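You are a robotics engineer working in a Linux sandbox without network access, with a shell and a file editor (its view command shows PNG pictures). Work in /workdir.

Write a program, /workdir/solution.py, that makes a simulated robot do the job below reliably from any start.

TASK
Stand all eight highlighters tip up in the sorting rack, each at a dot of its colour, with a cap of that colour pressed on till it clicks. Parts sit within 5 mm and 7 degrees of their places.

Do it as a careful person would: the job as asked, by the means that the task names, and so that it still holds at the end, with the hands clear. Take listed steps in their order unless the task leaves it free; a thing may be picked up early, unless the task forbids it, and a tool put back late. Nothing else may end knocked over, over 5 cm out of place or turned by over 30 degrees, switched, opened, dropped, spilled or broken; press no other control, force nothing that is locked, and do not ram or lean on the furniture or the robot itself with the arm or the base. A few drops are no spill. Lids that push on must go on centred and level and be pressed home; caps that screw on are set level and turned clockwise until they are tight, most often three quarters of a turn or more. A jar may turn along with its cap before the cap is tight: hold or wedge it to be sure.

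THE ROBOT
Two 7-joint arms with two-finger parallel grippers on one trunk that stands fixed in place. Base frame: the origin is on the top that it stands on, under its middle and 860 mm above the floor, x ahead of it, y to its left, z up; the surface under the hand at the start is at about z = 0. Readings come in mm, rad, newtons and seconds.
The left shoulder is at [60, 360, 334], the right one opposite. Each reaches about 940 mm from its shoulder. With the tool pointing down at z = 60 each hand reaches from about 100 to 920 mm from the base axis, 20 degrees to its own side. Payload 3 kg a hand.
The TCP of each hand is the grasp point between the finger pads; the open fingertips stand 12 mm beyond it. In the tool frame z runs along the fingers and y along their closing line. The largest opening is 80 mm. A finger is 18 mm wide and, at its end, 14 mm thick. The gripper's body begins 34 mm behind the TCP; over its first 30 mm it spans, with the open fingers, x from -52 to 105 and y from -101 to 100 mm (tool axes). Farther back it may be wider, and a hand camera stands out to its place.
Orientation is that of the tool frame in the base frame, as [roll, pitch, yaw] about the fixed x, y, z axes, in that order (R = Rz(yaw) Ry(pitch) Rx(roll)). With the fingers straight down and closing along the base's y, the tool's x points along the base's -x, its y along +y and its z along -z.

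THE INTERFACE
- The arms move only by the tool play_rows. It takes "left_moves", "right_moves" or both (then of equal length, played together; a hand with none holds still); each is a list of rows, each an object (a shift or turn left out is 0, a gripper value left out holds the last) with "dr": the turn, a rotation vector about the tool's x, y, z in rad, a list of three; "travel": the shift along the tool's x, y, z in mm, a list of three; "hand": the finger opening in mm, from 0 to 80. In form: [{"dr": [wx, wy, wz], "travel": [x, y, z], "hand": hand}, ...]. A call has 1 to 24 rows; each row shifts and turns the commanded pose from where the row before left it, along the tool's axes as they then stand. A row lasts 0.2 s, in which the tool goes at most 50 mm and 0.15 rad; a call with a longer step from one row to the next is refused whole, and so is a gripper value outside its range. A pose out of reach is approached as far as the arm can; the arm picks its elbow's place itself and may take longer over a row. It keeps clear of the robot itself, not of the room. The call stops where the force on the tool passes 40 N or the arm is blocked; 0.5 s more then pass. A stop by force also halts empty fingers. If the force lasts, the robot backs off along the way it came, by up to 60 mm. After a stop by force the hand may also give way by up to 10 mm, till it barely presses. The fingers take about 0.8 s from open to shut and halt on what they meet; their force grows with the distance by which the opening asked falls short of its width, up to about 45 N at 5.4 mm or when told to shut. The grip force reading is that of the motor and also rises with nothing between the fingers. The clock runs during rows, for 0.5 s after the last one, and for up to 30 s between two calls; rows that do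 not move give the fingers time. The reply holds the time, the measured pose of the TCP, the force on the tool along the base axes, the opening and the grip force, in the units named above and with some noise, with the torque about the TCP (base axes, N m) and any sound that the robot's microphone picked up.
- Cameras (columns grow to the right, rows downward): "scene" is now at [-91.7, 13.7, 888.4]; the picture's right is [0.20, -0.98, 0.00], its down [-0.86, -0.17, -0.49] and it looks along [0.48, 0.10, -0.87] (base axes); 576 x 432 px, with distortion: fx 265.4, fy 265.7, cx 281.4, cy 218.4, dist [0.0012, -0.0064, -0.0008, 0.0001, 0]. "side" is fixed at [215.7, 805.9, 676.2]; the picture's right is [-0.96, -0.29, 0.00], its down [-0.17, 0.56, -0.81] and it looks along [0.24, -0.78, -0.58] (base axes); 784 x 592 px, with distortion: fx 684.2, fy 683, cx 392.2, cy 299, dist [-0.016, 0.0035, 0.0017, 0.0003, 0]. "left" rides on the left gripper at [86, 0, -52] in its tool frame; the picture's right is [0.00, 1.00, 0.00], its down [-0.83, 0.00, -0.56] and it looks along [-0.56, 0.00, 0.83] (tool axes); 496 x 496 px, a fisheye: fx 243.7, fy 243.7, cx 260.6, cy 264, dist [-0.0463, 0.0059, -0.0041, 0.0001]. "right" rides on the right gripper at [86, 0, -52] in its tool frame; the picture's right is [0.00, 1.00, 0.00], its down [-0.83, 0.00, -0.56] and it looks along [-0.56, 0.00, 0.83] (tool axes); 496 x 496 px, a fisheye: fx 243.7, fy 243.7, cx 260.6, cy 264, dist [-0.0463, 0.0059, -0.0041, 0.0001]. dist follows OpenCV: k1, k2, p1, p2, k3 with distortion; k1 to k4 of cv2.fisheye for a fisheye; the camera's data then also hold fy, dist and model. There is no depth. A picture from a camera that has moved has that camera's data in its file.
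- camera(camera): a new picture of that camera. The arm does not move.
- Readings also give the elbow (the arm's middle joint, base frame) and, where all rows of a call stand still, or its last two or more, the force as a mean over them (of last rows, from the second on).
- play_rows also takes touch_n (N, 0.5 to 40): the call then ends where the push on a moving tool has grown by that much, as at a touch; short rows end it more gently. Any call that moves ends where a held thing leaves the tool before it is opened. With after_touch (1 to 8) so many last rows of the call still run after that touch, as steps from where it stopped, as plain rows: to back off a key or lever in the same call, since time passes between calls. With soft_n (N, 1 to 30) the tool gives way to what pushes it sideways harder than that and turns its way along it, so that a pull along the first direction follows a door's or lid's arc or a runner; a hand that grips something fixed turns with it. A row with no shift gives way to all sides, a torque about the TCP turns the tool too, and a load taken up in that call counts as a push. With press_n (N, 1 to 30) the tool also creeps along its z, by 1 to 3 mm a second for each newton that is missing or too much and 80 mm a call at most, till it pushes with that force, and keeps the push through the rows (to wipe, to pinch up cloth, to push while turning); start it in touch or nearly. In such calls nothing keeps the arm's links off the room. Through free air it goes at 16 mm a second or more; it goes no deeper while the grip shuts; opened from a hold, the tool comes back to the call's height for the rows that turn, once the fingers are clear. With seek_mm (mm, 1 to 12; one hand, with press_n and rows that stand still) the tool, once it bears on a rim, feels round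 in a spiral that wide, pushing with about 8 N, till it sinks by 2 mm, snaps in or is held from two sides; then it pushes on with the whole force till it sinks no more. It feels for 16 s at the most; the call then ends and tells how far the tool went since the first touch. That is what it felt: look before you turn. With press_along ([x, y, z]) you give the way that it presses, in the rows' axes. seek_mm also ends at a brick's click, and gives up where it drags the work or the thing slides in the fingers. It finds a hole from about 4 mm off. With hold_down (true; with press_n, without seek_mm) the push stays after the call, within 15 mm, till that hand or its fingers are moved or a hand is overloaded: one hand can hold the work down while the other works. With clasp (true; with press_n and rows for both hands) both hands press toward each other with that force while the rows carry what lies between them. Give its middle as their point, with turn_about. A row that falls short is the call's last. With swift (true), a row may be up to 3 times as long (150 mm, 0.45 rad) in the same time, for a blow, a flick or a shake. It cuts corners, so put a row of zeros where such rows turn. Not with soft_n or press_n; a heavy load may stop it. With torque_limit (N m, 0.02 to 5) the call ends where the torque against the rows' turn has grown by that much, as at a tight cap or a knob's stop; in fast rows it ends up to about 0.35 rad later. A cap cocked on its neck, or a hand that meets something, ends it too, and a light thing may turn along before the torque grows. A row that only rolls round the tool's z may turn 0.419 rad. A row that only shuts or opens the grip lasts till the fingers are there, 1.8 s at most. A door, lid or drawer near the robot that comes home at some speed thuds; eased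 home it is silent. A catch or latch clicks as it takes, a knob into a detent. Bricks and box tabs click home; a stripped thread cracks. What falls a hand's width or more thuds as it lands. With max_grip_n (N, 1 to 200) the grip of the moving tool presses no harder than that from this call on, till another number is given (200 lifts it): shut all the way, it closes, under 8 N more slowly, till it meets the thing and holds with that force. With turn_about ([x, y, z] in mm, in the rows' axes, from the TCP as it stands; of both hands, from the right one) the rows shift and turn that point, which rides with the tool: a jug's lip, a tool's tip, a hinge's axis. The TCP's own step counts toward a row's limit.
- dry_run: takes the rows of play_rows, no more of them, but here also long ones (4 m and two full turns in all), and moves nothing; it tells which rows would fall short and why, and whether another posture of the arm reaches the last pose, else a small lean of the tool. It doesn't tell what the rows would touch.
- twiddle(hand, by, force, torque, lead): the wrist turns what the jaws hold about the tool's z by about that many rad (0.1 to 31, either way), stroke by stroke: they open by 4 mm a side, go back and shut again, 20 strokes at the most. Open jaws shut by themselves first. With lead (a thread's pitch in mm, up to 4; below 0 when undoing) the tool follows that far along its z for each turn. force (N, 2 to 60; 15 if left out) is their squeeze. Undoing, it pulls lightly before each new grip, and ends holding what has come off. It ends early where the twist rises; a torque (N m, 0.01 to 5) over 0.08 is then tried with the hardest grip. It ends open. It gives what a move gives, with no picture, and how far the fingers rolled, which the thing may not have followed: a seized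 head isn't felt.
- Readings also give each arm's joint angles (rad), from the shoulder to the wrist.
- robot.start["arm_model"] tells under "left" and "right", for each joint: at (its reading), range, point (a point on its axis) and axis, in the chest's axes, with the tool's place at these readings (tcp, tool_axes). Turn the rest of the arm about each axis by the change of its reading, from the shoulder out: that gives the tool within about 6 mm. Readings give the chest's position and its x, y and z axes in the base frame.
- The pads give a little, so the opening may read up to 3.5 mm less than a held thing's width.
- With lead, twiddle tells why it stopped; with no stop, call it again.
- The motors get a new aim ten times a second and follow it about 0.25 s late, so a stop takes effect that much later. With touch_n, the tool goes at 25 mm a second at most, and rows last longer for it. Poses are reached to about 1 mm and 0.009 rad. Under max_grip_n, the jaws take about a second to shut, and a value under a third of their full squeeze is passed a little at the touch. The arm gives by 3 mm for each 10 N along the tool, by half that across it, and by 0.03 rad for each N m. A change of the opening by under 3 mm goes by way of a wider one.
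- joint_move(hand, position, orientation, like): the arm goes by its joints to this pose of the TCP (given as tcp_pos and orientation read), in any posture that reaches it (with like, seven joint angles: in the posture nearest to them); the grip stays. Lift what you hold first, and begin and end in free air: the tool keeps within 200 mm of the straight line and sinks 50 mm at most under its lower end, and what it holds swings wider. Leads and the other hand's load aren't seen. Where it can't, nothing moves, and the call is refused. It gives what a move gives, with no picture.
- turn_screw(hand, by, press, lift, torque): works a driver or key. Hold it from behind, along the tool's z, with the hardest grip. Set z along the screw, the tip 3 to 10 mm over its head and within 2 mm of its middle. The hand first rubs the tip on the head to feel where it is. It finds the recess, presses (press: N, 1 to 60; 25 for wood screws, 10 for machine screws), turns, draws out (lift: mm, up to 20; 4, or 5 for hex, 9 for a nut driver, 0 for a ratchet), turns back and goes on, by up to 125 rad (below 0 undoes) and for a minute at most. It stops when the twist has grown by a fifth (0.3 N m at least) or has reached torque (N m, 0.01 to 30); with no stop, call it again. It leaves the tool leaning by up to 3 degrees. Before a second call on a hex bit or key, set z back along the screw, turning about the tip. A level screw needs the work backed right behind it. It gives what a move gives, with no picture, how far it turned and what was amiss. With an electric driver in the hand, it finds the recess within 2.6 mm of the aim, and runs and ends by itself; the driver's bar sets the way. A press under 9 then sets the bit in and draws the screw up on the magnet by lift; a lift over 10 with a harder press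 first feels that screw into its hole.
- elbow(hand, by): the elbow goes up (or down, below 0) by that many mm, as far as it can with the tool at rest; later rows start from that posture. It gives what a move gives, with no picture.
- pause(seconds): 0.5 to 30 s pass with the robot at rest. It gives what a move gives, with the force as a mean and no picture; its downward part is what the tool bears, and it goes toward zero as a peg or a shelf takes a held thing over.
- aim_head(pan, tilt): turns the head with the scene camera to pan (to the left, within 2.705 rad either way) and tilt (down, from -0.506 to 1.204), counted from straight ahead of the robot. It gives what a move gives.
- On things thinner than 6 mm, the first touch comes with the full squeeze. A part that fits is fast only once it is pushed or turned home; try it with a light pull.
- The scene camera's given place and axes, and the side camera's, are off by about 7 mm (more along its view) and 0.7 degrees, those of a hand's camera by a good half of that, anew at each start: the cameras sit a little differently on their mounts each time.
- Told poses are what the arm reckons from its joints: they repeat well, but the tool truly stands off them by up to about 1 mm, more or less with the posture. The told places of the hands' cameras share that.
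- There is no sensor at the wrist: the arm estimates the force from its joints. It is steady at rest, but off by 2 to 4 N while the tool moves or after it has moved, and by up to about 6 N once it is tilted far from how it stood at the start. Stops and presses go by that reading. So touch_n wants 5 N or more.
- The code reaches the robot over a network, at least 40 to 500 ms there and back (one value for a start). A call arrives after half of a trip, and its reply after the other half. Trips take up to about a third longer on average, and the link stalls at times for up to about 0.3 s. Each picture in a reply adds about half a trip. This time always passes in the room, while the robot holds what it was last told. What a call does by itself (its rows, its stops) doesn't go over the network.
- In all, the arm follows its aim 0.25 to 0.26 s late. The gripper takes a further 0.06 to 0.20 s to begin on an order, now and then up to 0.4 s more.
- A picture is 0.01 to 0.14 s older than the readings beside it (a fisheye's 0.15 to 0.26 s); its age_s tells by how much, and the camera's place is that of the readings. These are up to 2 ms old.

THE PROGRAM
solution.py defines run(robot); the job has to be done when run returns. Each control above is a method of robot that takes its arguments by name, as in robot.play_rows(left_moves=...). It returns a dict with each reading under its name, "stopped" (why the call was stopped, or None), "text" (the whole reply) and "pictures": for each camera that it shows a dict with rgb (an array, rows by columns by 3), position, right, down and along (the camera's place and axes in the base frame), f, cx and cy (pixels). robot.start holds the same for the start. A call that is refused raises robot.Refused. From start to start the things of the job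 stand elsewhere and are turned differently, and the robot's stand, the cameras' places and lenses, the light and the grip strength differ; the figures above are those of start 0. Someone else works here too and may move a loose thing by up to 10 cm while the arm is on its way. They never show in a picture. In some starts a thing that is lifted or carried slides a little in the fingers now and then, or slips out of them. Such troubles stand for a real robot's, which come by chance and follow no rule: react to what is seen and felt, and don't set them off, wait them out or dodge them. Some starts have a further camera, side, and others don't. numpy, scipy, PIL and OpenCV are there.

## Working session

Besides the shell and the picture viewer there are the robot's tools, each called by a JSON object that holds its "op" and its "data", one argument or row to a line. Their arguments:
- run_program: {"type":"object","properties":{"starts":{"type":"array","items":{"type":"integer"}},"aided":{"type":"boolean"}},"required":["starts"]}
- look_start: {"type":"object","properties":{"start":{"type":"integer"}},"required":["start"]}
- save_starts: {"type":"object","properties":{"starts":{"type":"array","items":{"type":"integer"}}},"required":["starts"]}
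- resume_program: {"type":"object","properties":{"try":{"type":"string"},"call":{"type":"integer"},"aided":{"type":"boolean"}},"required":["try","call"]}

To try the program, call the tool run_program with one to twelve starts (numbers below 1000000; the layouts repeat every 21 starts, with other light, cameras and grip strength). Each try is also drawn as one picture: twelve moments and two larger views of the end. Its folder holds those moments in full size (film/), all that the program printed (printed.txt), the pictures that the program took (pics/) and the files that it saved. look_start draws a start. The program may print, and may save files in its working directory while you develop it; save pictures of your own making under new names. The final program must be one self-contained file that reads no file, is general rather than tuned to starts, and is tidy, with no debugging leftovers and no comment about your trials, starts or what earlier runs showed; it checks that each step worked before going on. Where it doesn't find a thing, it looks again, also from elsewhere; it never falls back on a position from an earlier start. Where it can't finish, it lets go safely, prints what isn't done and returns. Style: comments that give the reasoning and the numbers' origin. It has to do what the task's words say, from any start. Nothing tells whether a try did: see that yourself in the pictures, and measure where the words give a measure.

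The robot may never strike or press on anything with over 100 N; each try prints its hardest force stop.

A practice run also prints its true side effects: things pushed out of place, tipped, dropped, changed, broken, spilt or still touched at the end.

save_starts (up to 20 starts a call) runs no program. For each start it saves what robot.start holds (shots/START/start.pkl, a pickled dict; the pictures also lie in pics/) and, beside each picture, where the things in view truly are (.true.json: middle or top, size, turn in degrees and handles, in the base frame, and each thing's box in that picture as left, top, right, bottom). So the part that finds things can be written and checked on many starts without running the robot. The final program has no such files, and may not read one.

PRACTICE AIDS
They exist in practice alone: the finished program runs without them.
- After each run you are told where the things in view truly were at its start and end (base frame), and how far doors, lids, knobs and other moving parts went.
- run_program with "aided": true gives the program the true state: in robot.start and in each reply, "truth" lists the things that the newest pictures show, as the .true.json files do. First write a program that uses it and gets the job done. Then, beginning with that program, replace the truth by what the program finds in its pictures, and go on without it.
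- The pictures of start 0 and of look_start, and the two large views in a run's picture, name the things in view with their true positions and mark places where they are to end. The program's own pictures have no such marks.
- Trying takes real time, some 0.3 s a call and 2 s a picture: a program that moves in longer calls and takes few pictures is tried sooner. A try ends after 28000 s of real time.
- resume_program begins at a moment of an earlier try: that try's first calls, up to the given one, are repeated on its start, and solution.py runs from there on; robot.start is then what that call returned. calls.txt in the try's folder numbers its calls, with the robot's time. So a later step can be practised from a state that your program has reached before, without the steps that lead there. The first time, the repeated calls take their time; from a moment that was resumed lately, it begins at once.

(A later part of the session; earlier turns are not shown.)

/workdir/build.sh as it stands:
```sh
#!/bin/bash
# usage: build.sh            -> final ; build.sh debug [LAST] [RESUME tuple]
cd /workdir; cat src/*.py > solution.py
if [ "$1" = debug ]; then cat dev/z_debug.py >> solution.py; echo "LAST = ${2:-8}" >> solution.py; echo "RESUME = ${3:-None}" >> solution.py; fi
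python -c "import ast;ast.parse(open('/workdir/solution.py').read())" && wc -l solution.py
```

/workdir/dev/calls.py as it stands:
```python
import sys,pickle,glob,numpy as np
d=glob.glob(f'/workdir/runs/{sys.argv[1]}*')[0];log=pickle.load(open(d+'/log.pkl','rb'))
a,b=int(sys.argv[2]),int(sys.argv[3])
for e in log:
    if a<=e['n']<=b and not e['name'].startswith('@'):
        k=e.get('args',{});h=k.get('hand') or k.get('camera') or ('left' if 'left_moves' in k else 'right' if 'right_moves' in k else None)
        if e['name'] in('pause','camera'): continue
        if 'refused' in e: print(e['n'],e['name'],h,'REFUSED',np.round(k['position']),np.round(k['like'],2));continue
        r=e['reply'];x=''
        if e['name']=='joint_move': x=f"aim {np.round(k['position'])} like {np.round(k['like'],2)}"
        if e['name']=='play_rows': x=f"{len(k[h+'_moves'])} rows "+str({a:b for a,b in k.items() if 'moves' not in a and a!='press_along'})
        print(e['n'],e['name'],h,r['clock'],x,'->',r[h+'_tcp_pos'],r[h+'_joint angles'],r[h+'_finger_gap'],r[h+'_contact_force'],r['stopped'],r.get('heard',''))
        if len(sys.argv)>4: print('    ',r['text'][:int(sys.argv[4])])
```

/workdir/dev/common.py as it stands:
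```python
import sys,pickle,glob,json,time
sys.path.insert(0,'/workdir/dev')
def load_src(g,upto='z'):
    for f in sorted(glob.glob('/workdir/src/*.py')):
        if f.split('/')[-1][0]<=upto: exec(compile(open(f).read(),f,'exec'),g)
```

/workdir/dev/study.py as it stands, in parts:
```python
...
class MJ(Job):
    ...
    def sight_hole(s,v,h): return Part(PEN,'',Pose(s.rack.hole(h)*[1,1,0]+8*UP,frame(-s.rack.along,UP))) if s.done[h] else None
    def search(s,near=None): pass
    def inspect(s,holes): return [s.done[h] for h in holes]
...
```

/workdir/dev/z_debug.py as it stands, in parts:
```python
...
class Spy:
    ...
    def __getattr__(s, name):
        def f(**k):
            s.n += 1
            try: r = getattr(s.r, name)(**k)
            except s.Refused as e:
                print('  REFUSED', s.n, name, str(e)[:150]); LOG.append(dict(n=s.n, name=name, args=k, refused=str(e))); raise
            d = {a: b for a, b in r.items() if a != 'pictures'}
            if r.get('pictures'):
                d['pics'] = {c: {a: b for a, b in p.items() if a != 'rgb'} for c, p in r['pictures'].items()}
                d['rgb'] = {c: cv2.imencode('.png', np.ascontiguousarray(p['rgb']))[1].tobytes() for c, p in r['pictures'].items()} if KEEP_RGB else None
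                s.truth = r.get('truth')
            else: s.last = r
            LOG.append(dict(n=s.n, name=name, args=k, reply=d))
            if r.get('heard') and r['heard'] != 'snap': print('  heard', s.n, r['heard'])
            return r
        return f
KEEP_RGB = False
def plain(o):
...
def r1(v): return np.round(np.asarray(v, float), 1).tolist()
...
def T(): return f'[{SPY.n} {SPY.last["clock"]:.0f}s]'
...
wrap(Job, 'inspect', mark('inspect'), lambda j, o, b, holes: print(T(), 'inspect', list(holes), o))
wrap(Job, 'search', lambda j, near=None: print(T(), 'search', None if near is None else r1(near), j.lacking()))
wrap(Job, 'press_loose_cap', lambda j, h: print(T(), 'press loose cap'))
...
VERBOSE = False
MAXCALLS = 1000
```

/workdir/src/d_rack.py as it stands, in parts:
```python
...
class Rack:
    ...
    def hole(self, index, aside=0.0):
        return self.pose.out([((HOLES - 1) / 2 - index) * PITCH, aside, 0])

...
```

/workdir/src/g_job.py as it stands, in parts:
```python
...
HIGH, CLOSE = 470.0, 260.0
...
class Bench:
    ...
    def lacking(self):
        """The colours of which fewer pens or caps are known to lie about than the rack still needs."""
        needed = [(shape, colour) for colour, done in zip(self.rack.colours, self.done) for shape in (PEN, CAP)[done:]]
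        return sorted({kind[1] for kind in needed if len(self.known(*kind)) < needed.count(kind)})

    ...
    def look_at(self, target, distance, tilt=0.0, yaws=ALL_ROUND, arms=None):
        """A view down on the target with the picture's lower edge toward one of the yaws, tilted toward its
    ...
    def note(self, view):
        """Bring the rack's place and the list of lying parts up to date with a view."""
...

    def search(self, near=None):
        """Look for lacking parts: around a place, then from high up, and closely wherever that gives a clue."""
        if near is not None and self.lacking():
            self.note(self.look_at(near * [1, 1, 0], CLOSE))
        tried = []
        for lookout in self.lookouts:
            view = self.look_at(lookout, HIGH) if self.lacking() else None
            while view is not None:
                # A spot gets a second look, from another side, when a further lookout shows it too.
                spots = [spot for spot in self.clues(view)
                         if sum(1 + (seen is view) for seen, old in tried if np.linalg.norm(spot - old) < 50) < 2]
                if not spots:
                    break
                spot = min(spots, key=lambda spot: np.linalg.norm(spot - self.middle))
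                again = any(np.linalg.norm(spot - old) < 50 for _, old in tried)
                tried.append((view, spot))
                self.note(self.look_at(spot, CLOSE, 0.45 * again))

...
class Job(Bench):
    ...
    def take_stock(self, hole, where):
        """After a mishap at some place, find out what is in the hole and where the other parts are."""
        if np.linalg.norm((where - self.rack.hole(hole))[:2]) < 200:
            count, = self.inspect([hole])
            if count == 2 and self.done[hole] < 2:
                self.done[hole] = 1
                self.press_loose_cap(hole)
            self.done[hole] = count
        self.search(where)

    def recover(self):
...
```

```bash
cd /workdir && python dev/study.py "range(21)" 2>&1 | cut -c1-220
```

```text
0 16 ..... xx....... 22s jm74 ppL|pcL|ypL|ycL|rpL|rcL|gpR|gcR|ypR|ycL|gpR|gcL|ppL|pcR|rpR|rcR B RELAY|rcR
1 16 ..... ......... 24s jm82 ppR|pcL|ypL|ycL|rpL|rcL|gpR|gcR|ypR|ycR|ppR l0.0 RELAY|gpR RELAY|gpR|gcL|ppR|pcR|rpR|rcR B RELAY|rcR
2 16 ..... ......... 24s jm76 ppL|pcL|ypL|ycL|rpL|rcL|gpR|gcR|ypR|ycL|ppL l0.0 RELAY|gpR|gcL|ppL|pcR|rpR|rcR B RELAY|rcR
3 16 ..... ......... 20s jm78 ppL|pcL|ypL|ycL|rpL|rcL|gpR|gcL|ypR|ycL cr2|gpR|gcR|ppL|pcR|rpR|rcR
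4 16 ..... ......... 20s jm82 ppL|pcR|ypR|ycL|rpL|rcL|gpR|gcR|ypL|ycL|gpR|gcL|ppL|pcL|rpL|rcR
5 16 ..... .x....... 19s jm72 ppL|pcL|ypL|ycL|rpL|rcL|gpR|gcR|ypR|ycR|gpR|gcL|ppR|pcR|rpR|rcR B RELAY|rcR
6 16 ..... ......... 30s jm98 ppR|pcR|ypR|ycR l0.0 k0.5 B RELAY|ycR|rpR|rcR cr4|gpR|gcR|ypL|ycL l-0.3 k0.5 B RELAY|ycR|gpR RELAY|gpR|gcL|ppR|pcR k0.5 RELAY|pcR|rpL|rcR B RELAY|rcL
7 16 ..... xx....... 22s jm77 ppL|pcL|ypL|ycL|rpL|rcL|gpR|gcR|ypR|ycL|ppL l0.0 RELAY|gpR|gcL|ppL|pcR|rpR|rcR B RELAY|rcR
8 16 ..... ......... 18s jm78 ppL|pcL|ypL|ycL|rpL|rcL|gpR|gcR|ypR|ycL|gpR|gcL|ppL|pcR|rpR|rcR
9 16 ..... xx....... 20s jm75 ppL|pcL|ypL|ycL|rpL|rcL|gpR|gcR|ypR|ycL|gpR|gcL|ppL|pcR|rpR|rcR
10 16 ..... xx....... 27s jm89 ppR|pcR|ypR|ycR|rpR|rcR|gpR|gcR|ypL|ycR k-0.5 B RELAY|ycR|gpR|gcL|ppR|pcR k0.5 RELAY|pcR|rpL|rcR l0.42 B RELAY|rcL
11 16 ..... ......... 18s jm93 ppL|pcR|ypL|ycL|rpL|rcR cr3|gpL|gcL|ypR|ycR|gpR|gcR|ppL|pcL|rpR|rcR l0.0 B RELAY|rcR
12 16 ..... ......... 19s jm79 ppL|pcL|ypL|ycL|rpL|rcL|gpR|gcR|ypR|ycR|gpR|gcL|ppL|pcR|rpL|rcR B RELAY|rcR
13 16 ..... ......... 33s jm92 ppR|pcR|ypR|ycR|rpL|rcR|gpR|gcR|ypL|ycR|gpR|gcL|ppR|pcR k0.5 RELAY|pcR|rpR l0.0 B RELAY|rpL|rcR l0.42 B RELAY|rcL
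14 16 ..... ......... 19s jm78 ppL|pcL|ypL|ycL|rpL|rcL|gpR|gcR|ypR|ycL|gpR RELAY|gpR|gcL|ppR|pcR|rpR|rcR
15 16 ..... xx....... 20s jm77 ppL|pcL|ypL|ycL|rpL|rcL|gpR|gcL|ypR|ycL|gpR|gcR|ppL|pcR|rpR|rcR B RELAY|rcR
16 16 ..... xx....... 21s jm76 ppL|pcL|ypL|ycL|rpL|rcL|gpR|gcR|ypR|ycR cr2|ppR l0.0 RELAY|gpR|gcL|ppR|pcR|rpR|rcR l0.0 B RELAY|rcR
17 16 ..... ......... 21s jm82 ppR|pcL|ypL|ycL|rpL|rcL|gpR|gcR|ypR|ycL|ppL l0.0 RELAY|gpR|gcL|ppR|pcR|rpR|rcR B RELAY|rcR
18 16 ..... ......... 20s jm81 ppL|pcL|ypL|ycL|rpR|rcR|gpR|gcR|ypR|ycL cr3|ppL l-0.3 RELAY|gpR|gcL|ppR|pcR|rpL|rcL
19 16 ..... ......... 19s jm78 ppL|pcR|ypR|ycR|rpR|rcR|gpR|gcR|ypL|ycL|gpR|gcL|ppL|pcL|rpL|rcL
20 16 ..... xx....... 19s jm72 ppL|pcL|ypL|ycL|rpL|rcL|gpR|gcR|ypR|ycL|gpR|gcL|ppR|pcR|rpR|rcR B RELAY|rcR
```

```bash
cd /workdir && python - <<'EOF'
def sub(path, old, new):
    s=open(path).read()
    assert s.count(old)==1, (path, old, s.count(old))
    open(path,'w').write(s.replace(old,new))
sub('src/g_job.py','''    def search(self, near=None):
        """Look for lacking parts: around a place, then from high up, and closely wherever that gives a clue."""
        if near is not None and self.lacking():
            self.note(self.look_at(near * [1, 1, 0], CLOSE))
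''','''    def search(self):
        """Look for lacking parts from high up, and closely wherever that gives a clue."""
''')
sub('src/g_job.py','''        """After a mishap at some place, find out what is in the hole and where the other parts are."""
''','''        """After a mishap at some place, find out what lies around there and what is in the hole."""
        self.note(self.look_at(where * [1, 1, 0], CLOSE))
''')
sub('src/g_job.py','''            self.done[hole] = count
        self.search(where)
''','''            self.done[hole] = count
''')
sub('dev/z_debug.py','''lambda j, near=None: print(T(), 'search', None if near is None else r1(near), j.lacking()))''','''lambda j: j.lacking() and print(T(), 'search', j.lacking()))''')
sub('dev/study.py','def search(s,near=None)','def search(s)')
sub('dev/z_debug.py','''            if r.get('heard') and r['heard'] != 'snap': print('  heard', s.n, r['heard'])
''','''            if r.get('heard') and r['heard'] != 'snap': print('  heard', s.n, r['heard'])
            if r.get('stopped') and 'touch_n' not in k: print('  stopped', s.n, name, r['stopped'][:150])
            if s.n > MAXCALLS: raise KeyboardInterrupt
''')
sub('dev/z_debug.py','MAXCALLS = 1000','MAXCALLS = 850')
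EOF
./build.sh debug
```

```text
1704 solution.py
```

{"op": "run_program", "data": {
  "starts": [1051,2111,3155,4217]
}}

```text
start 1051: the program ran to its end; ended at 743 s after 436 calls; force stops 0; side effects: none; picture: runs/018_start1051/film.png
truly, at the start (base frame, mm): highlighter middle [488.0, 78.0, 7.0], turned -173.0 degrees; highlighter middle [306.0, 214.0, 7.0], turned 1.0 degrees; highlighter middle [274.0, 97.0, 7.0], turned 177.0 degrees; highlighter middle [389.0, 280.0, 7.0], turned -180.0 degrees; highlighter middle [554.0, 275.0, 7.0], turned 87.0 degrees; highlighter middle [215.0, 266.0, 7.0], turned -11.0 degrees; highlighter middle [336.0, 46.0, 7.0], turned -98.0 degrees; highlighter middle [484.0, 211.0, 7.0], turned 180.0 degrees; highlighter cap middle [428.0, 151.0, 8.0], turned -170.0 degrees; highlighter cap middle [207.0, 42.0, 8.0], turned 4.0 degrees; highlighter cap middle [256.0, 358.0, 8.0], turned -90.0 degrees; highlighter cap middle [350.0, 190.0, 8.0], turned 3.0 degrees; highlighter cap middle [443.0, 261.0, 8.0], turned -180.0 degrees; highlighter cap middle [490.0, 325.0, 8.0], turned 172.0 degrees; highlighter cap middle [333.0, 320.0, 8.0], turned -5.0 degrees; highlighter cap middle [445.0, 341.0, 8.0], turned -177.0 degrees
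truly, at the end (base frame, mm): highlighter middle [480.0, -16.0, 72.0], turned -27.0 degrees; highlighter middle [480.0, -83.0, 72.0], turned 18.0 degrees; highlighter middle [479.0, 19.0, 72.0], turned -45.0 degrees; highlighter middle [480.0, -118.0, 72.0], turned -9.0 degrees; highlighter middle [479.0, -185.0, 72.0], turned -91.0 degrees; highlighter middle [480.0, -49.0, 72.0], turned 2.0 degrees; highlighter middle [480.0, -219.0, 72.0], turned -4.0 degrees; highlighter middle [481.0, -151.0, 72.0], turned -16.0 degrees; highlighter cap middle [478.0, -219.0, 128.0], turned -94.0 degrees; highlighter cap middle [478.0, -83.0, 128.0], turned -78.0 degrees; highlighter cap middle [481.0, 17.0, 128.0], turned 35.0 degrees; highlighter cap middle [478.0, -118.0, 128.0], turned -72.0 degrees; highlighter cap middle [477.0, -185.0, 128.0], turned -91.0 degrees; highlighter cap middle [478.0, -49.0, 128.0], turned -95.0 degrees; highlighter cap middle [478.0, -17.0, 128.0], turned -52.0 degrees; highlighter cap middle [478.0, -151.0, 128.0], turned -90.0 degrees
[7 8s] rack found
[22 33s] cal True right [83.3, 2.8, -48.1] [0.1, 0.5, -0.2] rack [480.7, -99.7] 89.9
[39 60s] cal True left [86.6, 2.0, -47.0] [0.0, -0.2, -0.1] rack [479.3, -99.9] 89.8
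[39 60s] search ['green', 'purple', 'red', 'yellow']
[48 71s] surveyed 16 parts
[48 71s] purple pen r [334, 46] h85 l0.17 g24
[69 105s] purple cap l [425, 150] h26 l0.08 g34
[90 144s] yellow pen l [553, 274] h85 l0.17 g24
[110 178s] yellow cap l [441, 260] h18 l0.17 g34
[130 217s] red pen l [484, 211] h85 l0.17 g24
[150 252s] red cap l [443, 341] h26 l0.08 g34
  REFUSED 161 joint_move it found no way there; nothing moved
[171 288s] green pen r [389, 281] h85 l0.17 g24
[192 327s] green cap r [352, 189] h26 l0.17 g34
[213 361s] yellow pen r [307, 214] h85 l0.17 g24
   foot [-0.0, -0.5, 41.6] F [-2.8, 5.2, 3.9]  stopped in row 9 (right hand): the force on the tool changed
[235 412s] yellow cap r [210, 42] h26 l0.17 g34
[257 448s] purple pen r [487, 77] h20 l0.0 g24
[267 462s] lay down purple pen
[274 472s] green pen r [216, 267] h103 l0.3 g24
[283 484s] lay down green pen
[290 495s] green pen r [554, 275] h85 l0.3 g24
   foot [-0.2, 0.3, 43.7] F [-2.6, 4.6, 4.2]  stopped in row 10 (right hand): the force on the tool change
  stopped 306 play_rows stopped in row 6 (right hand): it sank and bears again, or is held from two sides; the commanded pose is now the measured one
[310 528s] green cap l [489, 325] h26 l0.17 g34
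[331 566s] purple pen r [376, 219] h85 l0.17 g24
[352 603s] purple cap r [336, 320] h26 l0.17 g34
[373 636s] red pen r [275, 98] h85 l0.17 g24
[393 668s] red cap r [256, 357] h12 l0.3 g34 B
[404 685s] lay down red cap
[411 696s] red cap r [375, 221] h26 l0.17 g34
   held d[-2.4, 0.2, 8.5] a7.4 sh0.88 gap14.3 
[434 737s] inspect [0, 1, 2, 3, 4, 5, 6, 7] [2, 2, 2, 2, 2, 2, 2, 2]
All eight highlighters stand capped in the rack.

start 2111: the program ran to its end; ended at 732 s after 416 calls; force stops 0; side effects: none; picture: runs/018_start2111/film.png
truly, at the start (base frame, mm): highlighter middle [402.0, 25.0, 7.0], turned -134.0 degrees; highlighter middle [184.0, -28.0, 7.0], turned 45.0 degrees; highlighter middle [304.0, -106.0, 7.0], turned -141.0 degrees; highlighter middle [199.0, 69.0, 7.0], turned -135.0 degrees; highlighter middle [276.0, 207.0, 7.0], turned 142.0 degrees; highlighter middle [108.0, -83.0, 7.0], turned 46.0 degrees; highlighter middle [344.0, -196.0, 7.0], turned -45.0 degrees; highlighter middle [297.0, 113.0, 7.0], turned -129.0 degrees; highlighter cap middle [309.0, 44.0, 8.0], turned -131.0 degrees; highlighter cap middle [233.0, -219.0, 8.0], turned 48.0 degrees; highlighter cap middle [119.0, 78.0, 8.0], turned -48.0 degrees; highlighter cap middle [236.0, -22.0, 8.0], turned 48.0 degrees; highlighter cap middle [223.0, 108.0, 8.0], turned -125.0 degrees; highlighter cap middle [209.0, 180.0, 8.0], turned -131.0 degrees; highlighter cap middle [125.0, -32.0, 8.0], turned 48.0 degrees; highlighter cap middle [171.0, 163.0, 8.0], turned -126.0 degrees
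truly, at the end (base frame, mm): highlighter middle [601.0, -205.0, 72.0], turned -44.0 degrees; highlighter middle [577.0, -181.0, 72.0], turned 72.0 degrees; highlighter middle [553.0, -156.0, 72.0], turned -85.0 degrees; highlighter middle [481.0, -84.0, 72.0], turned 39.0 degrees; highlighter middle [504.0, -109.0, 72.0], turned -25.0 degrees; highlighter middle [529.0, -132.0, 72.0], turned 82.0 degrees; highlighter middle [457.0, -60.0, 72.0], turned -3.0 degrees; highlighter middle [432.0, -35.0, 72.0], turned 37.0 degrees; highlighter cap middle [600.0, -206.0, 128.0], turned -45.0 degrees; highlighter cap middle [577.0, -183.0, 128.0], turned -4.0 degrees; highlighter cap middle [431.0, -37.0, 128.0], turned -47.0 degrees; highlighter cap middle [527.0, -132.0, 128.0], turned -86.0 degrees; highlighter cap middle [502.0, -110.0, 128.0], turned -47.0 degrees; highlighter cap middle [479.0, -86.0, 128.0], turned -46.0 degrees; highlighter cap middle [455.0, -60.0, 128.0], turned -90.0 degrees; highlighter cap middle [552.0, -158.0, 128.0], turned -46.0 degrees
[8 9s] rack found
[23 36s] cal True right [92.9, -0.1, -59.2] [-0.3, 0.2, 0.7] rack [516.1, -120.1] 134.7
[40 64s] cal True left [91.0, 2.6, -54.7] [-0.2, 0.0, 0.0] rack [516.3, -120.3] 135.1
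[40 64s] search ['green', 'purple', 'red', 'yellow']
[49 75s] surveyed 16 parts
[49 75s] purple pen r [402, 24] h85 l0.17 g19
[71 112s] purple cap r [308, 43] h26 l0.08 g34
[94 153s] yellow pen l [185, -27] h85 l0.3 g24
[115 192s] yellow cap l [236, -218] h26 l0.17 g34
[134 226s] red pen l [304, -106] h85 l0.08 g24
[154 260s] red cap r [169, 161] h26 l0.08 g29
[177 302s] green pen l [109, -84] h85 l0.17 g24
[199 341s] green cap l [237, -20] h26 l0.17 g34
[218 379s] yellow pen r [276, 207] h85 l0.08 g24
[241 420s] yellow cap r [222, 107] h26 l0.08 g34
   foot [0.6, -0.3, 102.9] F [-2.0, 2.4, 3.8]  
[263 459s] green pen r [199, 69] h85 l0.3 g24
   foot [0.4, 0.3, 40.4] F [-2.5, 1.4, 0.6]  stopped in row 11 (right hand): the force on the tool change
  stopped 281 play_rows stopped in row 6 (right hand): it sank and bears again, or is held from two sides; the commanded pose is now the measured one
[285 500s] green cap r [208, 178] h26 l0.08 g34
[308 541s] purple pen l [345, -197] h85 l0.08 g24
[330 578s] purple cap l [127, -30] h26 l0.17 g34
  REFUSED 342 joint_move it found no way there; nothing moved
   held d[-0.4, 0.1, -0.3] a0.2 sh0.60 gap19.2 
[352 617s] red pen r [297, 113] h85 l0.08 g24
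[374 655s] red cap r [120, 77] h24 l0.3 g34 B
[385 672s] lay down red cap
[392 683s] red cap r [233, 18] h26 l0.17 g34
[415 727s] inspect [0, 1, 2, 3, 4, 5, 6, 7] [2, 2, 2, 2, 2, 2, 2, 2]
All eight highlighters stand capped in the rack.

start 3155: the program ran to its end; ended at 792 s after 396 calls; force stops 0; side effects: none; picture: runs/018_start3155/film.png
truly, at the start (base frame, mm): highlighter middle [482.0, 107.0, 7.0], turned -174.0 degrees; highlighter middle [311.0, 200.0, 7.0], turned 0.0 degrees; highlighter middle [207.0, 102.0, 7.0], turned 162.0 degrees; highlighter middle [353.0, 173.0, 7.0], turned 174.0 degrees; highlighter middle [534.0, 294.0, 7.0], turned 89.0 degrees; highlighter middle [231.0, 220.0, 7.0], turned 0.0 degrees; highlighter middle [309.0, 30.0, 7.0], turned -90.0 degrees; highlighter middle [467.0, 219.0, 7.0], turned 176.0 degrees; highlighter cap middle [424.0, 181.0, 8.0], turned -171.0 degrees; highlighter cap middle [210.0, 30.0, 8.0], turned 3.0 degrees; highlighter cap middle [258.0, 358.0, 8.0], turned -105.0 degrees; highlighter cap middle [306.0, 87.0, 8.0], turned -3.0 degrees; highlighter cap middle [424.0, 276.0, 8.0], turned -178.0 degrees; highlighter cap middle [490.0, 330.0, 8.0], turned -177.0 degrees; highlighter cap middle [268.0, 301.0, 8.0], turned 3.0 degrees; highlighter cap middle [436.0, 351.0, 8.0], turned 179.0 degrees
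truly, at the end (base frame, mm): highlighter middle [480.0, -220.0, 72.0], turned -90.0 degrees; highlighter middle [480.0, -82.0, 72.0], turned 9.0 degrees; highlighter middle [481.0, 19.0, 72.0], turned -50.0 degrees; highlighter middle [480.0, -50.0, 72.0], turned 10.0 degrees; highlighter middle [480.0, -185.0, 72.0], turned -89.0 degrees; highlighter middle [481.0, -117.0, 72.0], turned -4.0 degrees; highlighter middle [481.0, -15.0, 72.0], turned 37.0 degrees; highlighter middle [481.0, -151.0, 72.0], turned -3.0 degrees; highlighter cap middle [478.0, -220.0, 128.0], turned -92.0 degrees; highlighter cap middle [478.0, -83.0, 128.0], turned -73.0 degrees; highlighter cap middle [479.0, 18.0, 128.0], turned -51.0 degrees; highlighter cap middle [479.0, -117.0, 128.0], turned -73.0 degrees; highlighter cap middle [478.0, -185.0, 128.0], turned -92.0 degrees; highlighter cap middle [477.0, -50.0, 128.0], turned -91.0 degrees; highlighter cap middle [479.0, -16.0, 128.0], turned -51.0 degrees; highlighter cap middle [478.0, -151.0, 128.0], turned -90.0 degrees
[7 10s] rack found
[22 42s] cal True right [90.4, -1.4, -52.6] [-0.0, -0.2, -0.1] rack [480.0, -99.7] 90.1
[39 73s] cal True left [84.3, 6.9, -51.9] [-0.6, -0.0, -0.1] rack [480.0, -100.5] 89.9
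[39 73s] search ['green', 'purple', 'red', 'yellow']
[48 87s] surveyed 16 parts
[48 87s] purple pen l [482, 106] h85 l0.17 g24
[68 127s] purple cap l [422, 180] h26 l0.17 g34
   held d[0.5, 0.1, 0.1] a0.4 sh0.57 gap19.4 
[89 170s] yellow pen l [535, 295] h85 l0.17 g24
[109 210s] yellow cap l [422, 276] h26 l0.3 g34
[128 254s] red pen l [467, 219] h85 l0.3 g24
[148 294s] red cap l [434, 351] h26 l0.17 g34
[167 336s] green pen r [232, 220] h85 l0.17 g24
[189 379s] green cap r [308, 86] h26 l0.17 g34
[210 421s] yellow pen r [311, 200] h85 l0.17 g24
[230 458s] yellow cap r [212, 30] h26 l0.17 g29
[251 500s] green pen r [354, 175] h85 l0.17 g24
[272 541s] green cap l [489, 330] h26 l0.17 g34
[292 584s] purple pen r [308, 31] h85 l0.17 g24
[312 624s] purple cap r [270, 301] h26 l0.17 g34
[333 662s] red pen r [206, 102] h85 l0.08 g24
[353 703s] red cap r [256, 358] h12 l0.3 g34 B
[364 723s] lay down red cap
[371 736s] red cap r [358, 203] h26 l0.17 g34
[394 785s] inspect [0, 1, 2, 3, 4, 5, 6, 7] [2, 2, 2, 2, 2, 2, 2, 2]
All eight highlighters stand capped in the rack.

start 4217: the program ran to its end; ended at 766 s after 421 calls; force stops 0; side effects: none; picture: runs/018_start4217/film.png
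truly, at the start (base frame, mm): highlighter middle [493.0, 22.0, 7.0], turned -177.0 degrees; highlighter middle [276.0, 123.0, 7.0], turned 8.0 degrees; highlighter middle [260.0, 31.0, 7.0], turned 179.0 degrees; highlighter middle [384.0, 193.0, 7.0], turned -170.0 degrees; highlighter middle [548.0, 212.0, 7.0], turned 81.0 degrees; highlighter middle [232.0, 162.0, 7.0], turned -3.0 degrees; highlighter middle [336.0, -8.0, 7.0], turned -94.0 degrees; highlighter middle [481.0, 154.0, 7.0], turned 178.0 degrees; highlighter cap middle [439.0, 99.0, 8.0], turned -174.0 degrees; highlighter cap middle [199.0, -60.0, 8.0], turned 11.0 degrees; highlighter cap middle [236.0, 292.0, 8.0], turned -88.0 degrees; highlighter cap middle [361.0, 98.0, 8.0], turned 13.0 degrees; highlighter cap middle [436.0, 209.0, 8.0], turned 174.0 degrees; highlighter cap middle [496.0, 259.0, 8.0], turned -180.0 degrees; highlighter cap middle [316.0, 265.0, 8.0], turned -1.0 degrees; highlighter cap middle [446.0, 285.0, 8.0], turned -179.0 degrees
truly, at the end (base frame, mm): highlighter middle [480.0, -66.0, 72.0], turned -79.0 degrees; highlighter middle [480.0, -134.0, 72.0], turned 0.0 degrees; highlighter middle [479.0, -32.0, 72.0], turned -43.0 degrees; highlighter middle [479.0, -100.0, 72.0], turned -10.0 degrees; highlighter middle [480.0, -236.0, 72.0], turned -89.0 degrees; highlighter middle [479.0, -167.0, 72.0], turned -6.0 degrees; highlighter middle [480.0, -270.0, 72.0], turned -6.0 degrees; highlighter middle [479.0, -201.0, 72.0], turned -5.0 degrees; highlighter cap middle [478.0, -270.0, 128.0], turned -92.0 degrees; highlighter cap middle [478.0, -235.0, 128.0], turned -93.0 degrees; highlighter cap middle [479.0, -34.0, 128.0], turned -10.0 degrees;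 highlighter cap middle [477.0, -167.0, 128.0], turned -92.0 degrees; highlighter cap middle [478.0, -134.0, 128.0], turned -71.0 degrees; highlighter cap middle [477.0, -100.0, 128.0], turned -92.0 degrees; highlighter cap middle [477.0, -67.0, 128.0], turned -71.0 degrees; highlighter cap middle [476.0, -201.0, 128.0], turned -92.0 degrees
[10 11s] rack found
[25 37s] cal True right [88.1, -0.2, -53.2] [-0.3, -0.1, 0.2] rack [480.1, -150.1] 89.8
[42 65s] cal True left [85.4, 1.8, -49.1] [-0.5, -0.2, 0.0] rack [479.5, -150.4] 89.8
[42 65s] search ['green', 'purple', 'red', 'yellow']
[51 78s] surveyed 16 parts
[51 78s] purple pen l [335, -8] h85 l0.08 g24
[71 110s] purple cap l [437, 99] h26 l0.17 g34
   held d[1.4, 0.2, -1.4] a1.2 sh0.55 gap19.3 
[91 147s] yellow pen l [549, 213] h85 l0.17 g24
[110 183s] yellow cap l [201, -60] h26 l0.17 g34
[131 226s] red pen l [481, 154] h85 l0.17 g24
   foot [0.4, -1.1, 41.8] F [1.6, 0.4, -2.2]  stopped in row 11 (left hand): the force on the tool changed
[153 280s] red cap l [443, 285] h26 l0.3 g34
   held d[1.0, 1.9, 0.1] a5.9 sh0.69 gap19.3 
[174 321s] green pen r [232, 162] h85 l0.17 g24
   held d[4.5, -0.0, -1.3] a1.0 sh0.94 gap12.2 
[196 359s] green cap r [363, 98] h26 l0.17 g34
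[217 394s] yellow pen r [276, 123] h85 l0.17 g24
[237 428s] yellow cap r [434, 209] h26 l0.17 g34
[257 466s] purple pen r [493, 21] h20 l0.0 g24
[267 480s] lay down purple pen
[274 491s] green pen r [384, 194] h85 l0.17 g24
[294 529s] green cap l [494, 259] h26 l0.17 g34
[315 567s] purple pen r [277, 121] h85 l0.17 g24
[336 604s] purple cap r [318, 264] h26 l0.17 g34
[357 638s] red pen r [260, 31] h85 l0.08 g24
   foot [-0.7, -0.4, 41.1] F [-1.0, -2.2, 1.6]  stopped in row 10 (right hand): the force on the tool change
[378 689s] red cap r [236, 290] h24 l0.3 g34 B
[389 706s] lay down red cap
[396 717s] red cap r [371, 151] h26 l0.17 g34
[419 760s] inspect [0, 1, 2, 3, 4, 5, 6, 7] [2, 2, 2, 2, 2, 2, 2, 2]
All eight highlighters stand capped in the rack.
```

View /workdir/runs/018_start1051/film.png

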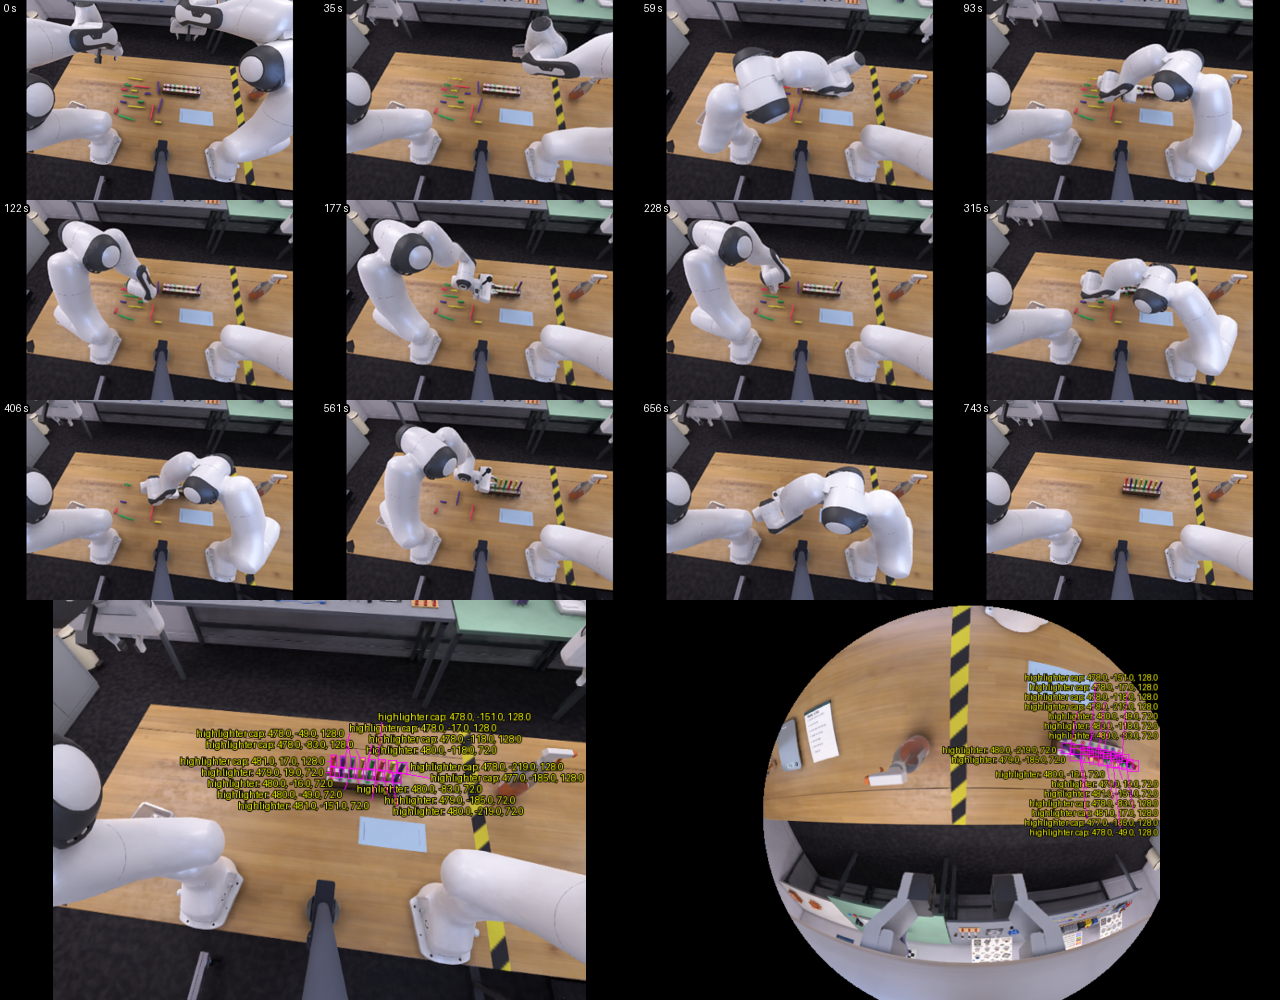

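```bash
cd /workdir; python dev/calls.py 018_start1051 226 236 400; python dev/calls.py 018_start4217 143 152 400
```

```text
228 play_rows right 383.3 7 rows {} -> [477.7, -75.7, 144.6] [0.922, 0.681, 0.044, 1.857, -0.974, 1.763, -0.478] 12.4 [-3.6, 4.7, 3.2] None 
     clock: 383.3
left_tcp_pos: [450.2, 500.1, 520.1]
left_orientation: [-3.14, 0.0, -3.141]
left_contact_force: [0.0, -1.8, 0.5]
left_ft_torque: [0.21, -0.11, -0.07]
left_finger_gap: 30.1
left_grasp_force: 0.2
left_joint angles: [-0.171, -0.443, -0.133, 2.035, -0.056, 1.546, -0.29]
left_elbow: [-2.0, 360.2, 655.1]
right_tcp_pos: [477.7, -75.7, 144.6]
right_orientation: [-3.133, -1.391, -1.234]
right_c
229 play_rows right 385.8 19 rows {'touch_n': 7} -> [476.9, -75.6, 128.4] [0.925, 0.721, 0.042, 1.841, -0.976, 1.758, -0.452] 12.4 [-2.8, 5.2, 3.9] stopped in row 9 (right hand): the force on the tool changed by as much as was asked; the commanded pose now lies on the row's line, as far along as the tool got 
     clock: 385.8
left_tcp_pos: [450.2, 500.1, 520.1]
left_orientation: [-3.14, 0.0, -3.141]
left_contact_force: [-0.1, -1.6, 0.0]
left_ft_torque: [0.17, -0.09, -0.05]
left_finger_gap: 30.1
left_grasp_force: 0.1
left_joint angles: [-0.171, -0.443, -0.133, 2.035, -0.056, 1.546, -0.29]
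left_elbow: [-2.0, 360.2, 655.1]
right_tcp_pos: [476.9, -75.6, 128.4]
right_orientation: [-3.091, -1.402, -1.274]
right_
230 play_rows right 405.8 6 rows {'press_n': 8, 'seek_mm': 4} -> [476.6, -77.7, 93.3] [0.92, 0.794, 0.038, 1.81, -0.969, 1.726, -0.407] 12.1 [0.3, 11.4, 11.1] None 
     clock: 405.8
left_tcp_pos: [450.1, 500.2, 520.2]
left_orientation: [-3.14, 0.0, -3.141]
left_contact_force: [0.1, -1.0, -0.1]
left_mean force: [0.36, -1.39, -0.35]
left_ft_torque: [0.17, -0.08, -0.09]
left_finger_gap: 30.1
left_grasp_force: 0.1
left_joint angles: [-0.171, -0.443, -0.134, 2.035, -0.056, 1.546, -0.29]
left_elbow: [-2.0, 360.2, 655.1]
right_tcp_pos: [476.6, -77.7, 93.3]
right_orienta
231 play_rows right 407.5 2 rows {} -> [476.6, -77.5, 93.4] [0.92, 0.794, 0.04, 1.81, -0.969, 1.724, -0.407] 23.9 [-2.1, 5.3, 3.4] None 
     clock: 407.5
left_tcp_pos: [450.2, 500.1, 520.1]
left_orientation: [-3.14, 0.0, -3.141]
left_contact_force: [0.0, -0.9, 0.2]
left_mean force: [0.06, -0.93, 0.21]
left_ft_torque: [0.1, -0.08, -0.07]
left_finger_gap: 30.1
left_grasp_force: 0.1
left_joint angles: [-0.171, -0.443, -0.134, 2.035, -0.056, 1.546, -0.29]
left_elbow: [-2.0, 360.2, 655.1]
right_tcp_pos: [476.6, -77.5, 93.4]
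right_orientatio
232 play_rows right 409.7 8 rows {} -> [350.1, 9.1, 150.4] [1.086, 0.726, 0.162, 1.756, -0.782, 1.965, -0.379] 23.9 [-2.0, 5.5, 2.8] None 
     clock: 409.7
left_tcp_pos: [450.1, 500.1, 520.1]
left_orientation: [-3.14, -0.002, -3.141]
left_contact_force: [-0.2, -0.9, 0.1]
left_ft_torque: [0.05, -0.04, 0.05]
left_finger_gap: 30.1
left_grasp_force: 0.0
left_joint angles: [-0.171, -0.443, -0.134, 2.035, -0.056, 1.546, -0.29]
left_elbow: [-2.0, 360.2, 655.1]
right_tcp_pos: [350.1, 9.1, 150.4]
right_orientation: [3.101, -1.398, -1.19]
right_co
233 play_rows right 410.5 1 rows {} -> [350.8, 10.8, 153.1] [1.086, 0.719, 0.164, 1.758, -0.787, 1.963, -0.375] 23.9 [-2.7, 3.3, 3.2] None 
     clock: 410.5
left_tcp_pos: [450.2, 500.1, 520.1]
left_orientation: [-3.14, 0.0, -3.141]
left_contact_force: [0.4, -0.8, 0.4]
left_ft_torque: [0.07, 0.01, 0.05]
left_finger_gap: 30.1
left_grasp_force: 0.0
left_joint angles: [-0.171, -0.443, -0.134, 2.035, -0.056, 1.546, -0.29]
left_elbow: [-2.0, 360.2, 655.1]
right_tcp_pos: [350.8, 10.8, 153.1]
right_orientation: [-3.133, -1.393, -1.234]
right_cont
236 play_rows right 414.3 2 rows {} -> [350.7, 11.0, 153.3] [1.086, 0.721, 0.162, 1.756, -0.787, 1.963, -0.377] 34.1 [-2.4, 3.4, 3.5] None 
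     clock: 414.3
left_tcp_pos: [450.2, 500.1, 520.1]
left_orientation: [-3.14, 0.0, -3.141]
left_contact_force: [0.3, -0.8, 0.5]
left_mean force: [0.38, -0.81, 0.51]
left_ft_torque: [0.03, -0.05, 0.05]
left_finger_gap: 30.1
left_grasp_force: 0.0
left_joint angles: [-0.171, -0.443, -0.134, 2.035, -0.056, 1.546, -0.29]
left_elbow: [-2.0, 360.2, 655.1]
right_tcp_pos: [350.7, 11.0, 153.3]
right_orientatio
143 joint_move left 247.9 aim [390. -68. 153.] like [0.64 0.34 0.02 2.46 2.14 1.2  0.3 ] -> [390.1, -67.4, 152.9] [0.595, 0.337, 0.063, 2.464, 2.142, 1.192, 0.288] 12.4 [0.9, -0.8, -1.5] None 
     clock: 247.9
left_tcp_pos: [390.1, -67.4, 152.9]
left_orientation: [3.074, -1.405, -1.506]
left_contact_force: [0.9, -0.8, -1.5]
left_ft_torque: [0.03, 0.0, -0.07]
left_finger_gap: 12.4
left_grasp_force: 35.9
left_joint angles: [0.595, 0.337, 0.063, 2.464, 2.142, 1.192, 0.288]
left_elbow: [207.9, 252.9, 605.0]
right_tcp_pos: [449.9, -500.2, 520.1]
right_orientation: [-3.142, -0.004, 3.14]
right_co
146 play_rows left 251.8 7 rows {} -> [479.6, -193.4, 144.5] [0.695, 0.637, 0.07, 1.946, 2.142, 1.023, 0.456] 12.4 [0.6, 1.1, 0.0] None 
     clock: 251.8
left_tcp_pos: [479.6, -193.4, 144.5]
left_orientation: [3.07, -1.403, -1.506]
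left_contact_force: [0.6, 1.1, 0.0]
left_ft_torque: [0.06, 0.09, -0.08]
left_finger_gap: 12.4
left_grasp_force: 36.3
left_joint angles: [0.695, 0.637, 0.07, 1.946, 2.142, 1.023, 0.456]
left_elbow: [252.0, 192.8, 539.1]
right_tcp_pos: [449.9, -500.2, 520.1]
right_orientation: [-3.14, -0.004, 3.14]
right_conta
147 play_rows left 254.6 19 rows {'touch_n': 7} -> [480.3, -194.9, 128.8] [0.689, 0.677, 0.075, 1.927, 2.147, 1.031, 0.435] 12.4 [1.6, 0.4, -2.2] stopped in row 11 (left hand): the force on the tool changed by as much as was asked; the commanded pose now lies on the row's line, as far along as the tool got 
     clock: 254.6
left_tcp_pos: [480.3, -194.9, 128.8]
left_orientation: [3.076, -1.403, -1.51]
left_contact_force: [1.6, 0.4, -2.2]
left_ft_torque: [-0.28, 0.12, -0.12]
left_finger_gap: 12.4
left_grasp_force: 35.9
left_joint angles: [0.689, 0.677, 0.075, 1.927, 2.147, 1.031, 0.435]
left_elbow: [258.0, 188.9, 529.0]
right_tcp_pos: [449.9, -500.2, 520.1]
right_orientation: [-3.142, -0.004, 3.14]
right_c
148 play_rows left 273.9 6 rows {'press_n': 8, 'seek_mm': 4} -> [477.1, -193.8, 92.8] [0.656, 0.763, 0.105, 1.888, 2.126, 1.054, 0.374] 12.4 [7.4, 1.5, 5.6] None 
     clock: 273.9
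left_tcp_pos: [477.1, -193.8, 92.8]
left_orientation: [-3.112, -1.407, -1.628]
left_contact_force: [7.4, 1.5, 5.6]
left_mean force: [0.69, -0.13, 5.38]
left_ft_torque: [-0.08, -0.26, 0.02]
left_finger_gap: 12.4
left_grasp_force: 36.2
left_joint angles: [0.656, 0.763, 0.105, 1.888, 2.126, 1.054, 0.374]
left_elbow: [275.0, 183.9, 506.2]
right_tcp_pos: [449.9, -500.2, 520.2]
right_orient
149 play_rows left 275.6 2 rows {} -> [477.2, -193.7, 92.8] [0.654, 0.763, 0.105, 1.888, 2.126, 1.054, 0.372] 24.4 [0.9, 1.0, -1.6] None 
     clock: 275.6
left_tcp_pos: [477.2, -193.7, 92.8]
left_orientation: [-3.108, -1.407, -1.632]
left_contact_force: [0.9, 1.0, -1.6]
left_mean force: [1.39, 1.02, -1.26]
left_ft_torque: [-0.1, 0.09, -0.12]
left_finger_gap: 24.4
left_grasp_force: 0.0
left_joint angles: [0.654, 0.763, 0.105, 1.888, 2.126, 1.054, 0.372]
left_elbow: [275.0, 183.9, 506.2]
right_tcp_pos: [449.9, -500.2, 520.1]
right_orienta
150 play_rows left 277.8 8 rows {} -> [387.6, -67.6, 152.0] [0.539, 0.335, 0.122, 2.463, 2.122, 1.162, 0.304] 24.4 [1.5, 0.9, -1.6] None 
     clock: 277.8
left_tcp_pos: [387.6, -67.6, 152.0]
left_orientation: [2.983, -1.389, -1.426]
left_contact_force: [1.5, 0.9, -1.6]
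left_ft_torque: [-0.01, 0.09, -0.15]
left_finger_gap: 24.4
left_grasp_force: 0.0
left_joint angles: [0.539, 0.335, 0.122, 2.463, 2.122, 1.162, 0.304]
left_elbow: [210.0, 258.0, 605.1]
right_tcp_pos: [449.9, -500.1, 520.1]
right_orientation: [-3.142, -0.004, 3.14]
right_co
151 play_rows left 278.7 1 rows {} -> [390.7, -68.0, 152.3] [0.538, 0.339, 0.12, 2.459, 2.128, 1.169, 0.286] 24.4 [-1.8, 0.0, -1.7] None 
     clock: 278.7
left_tcp_pos: [390.7, -68.0, 152.3]
left_orientation: [3.07, -1.398, -1.506]
left_contact_force: [-1.8, 0.0, -1.7]
left_ft_torque: [-0.07, 0.12, 0.15]
left_finger_gap: 24.4
left_grasp_force: 0.1
left_joint angles: [0.538, 0.339, 0.12, 2.459, 2.128, 1.169, 0.286]
left_elbow: [212.0, 258.2, 604.9]
right_tcp_pos: [449.9, -500.2, 520.1]
right_orientation: [-3.142, -0.004, 3.14]
right_cont
```

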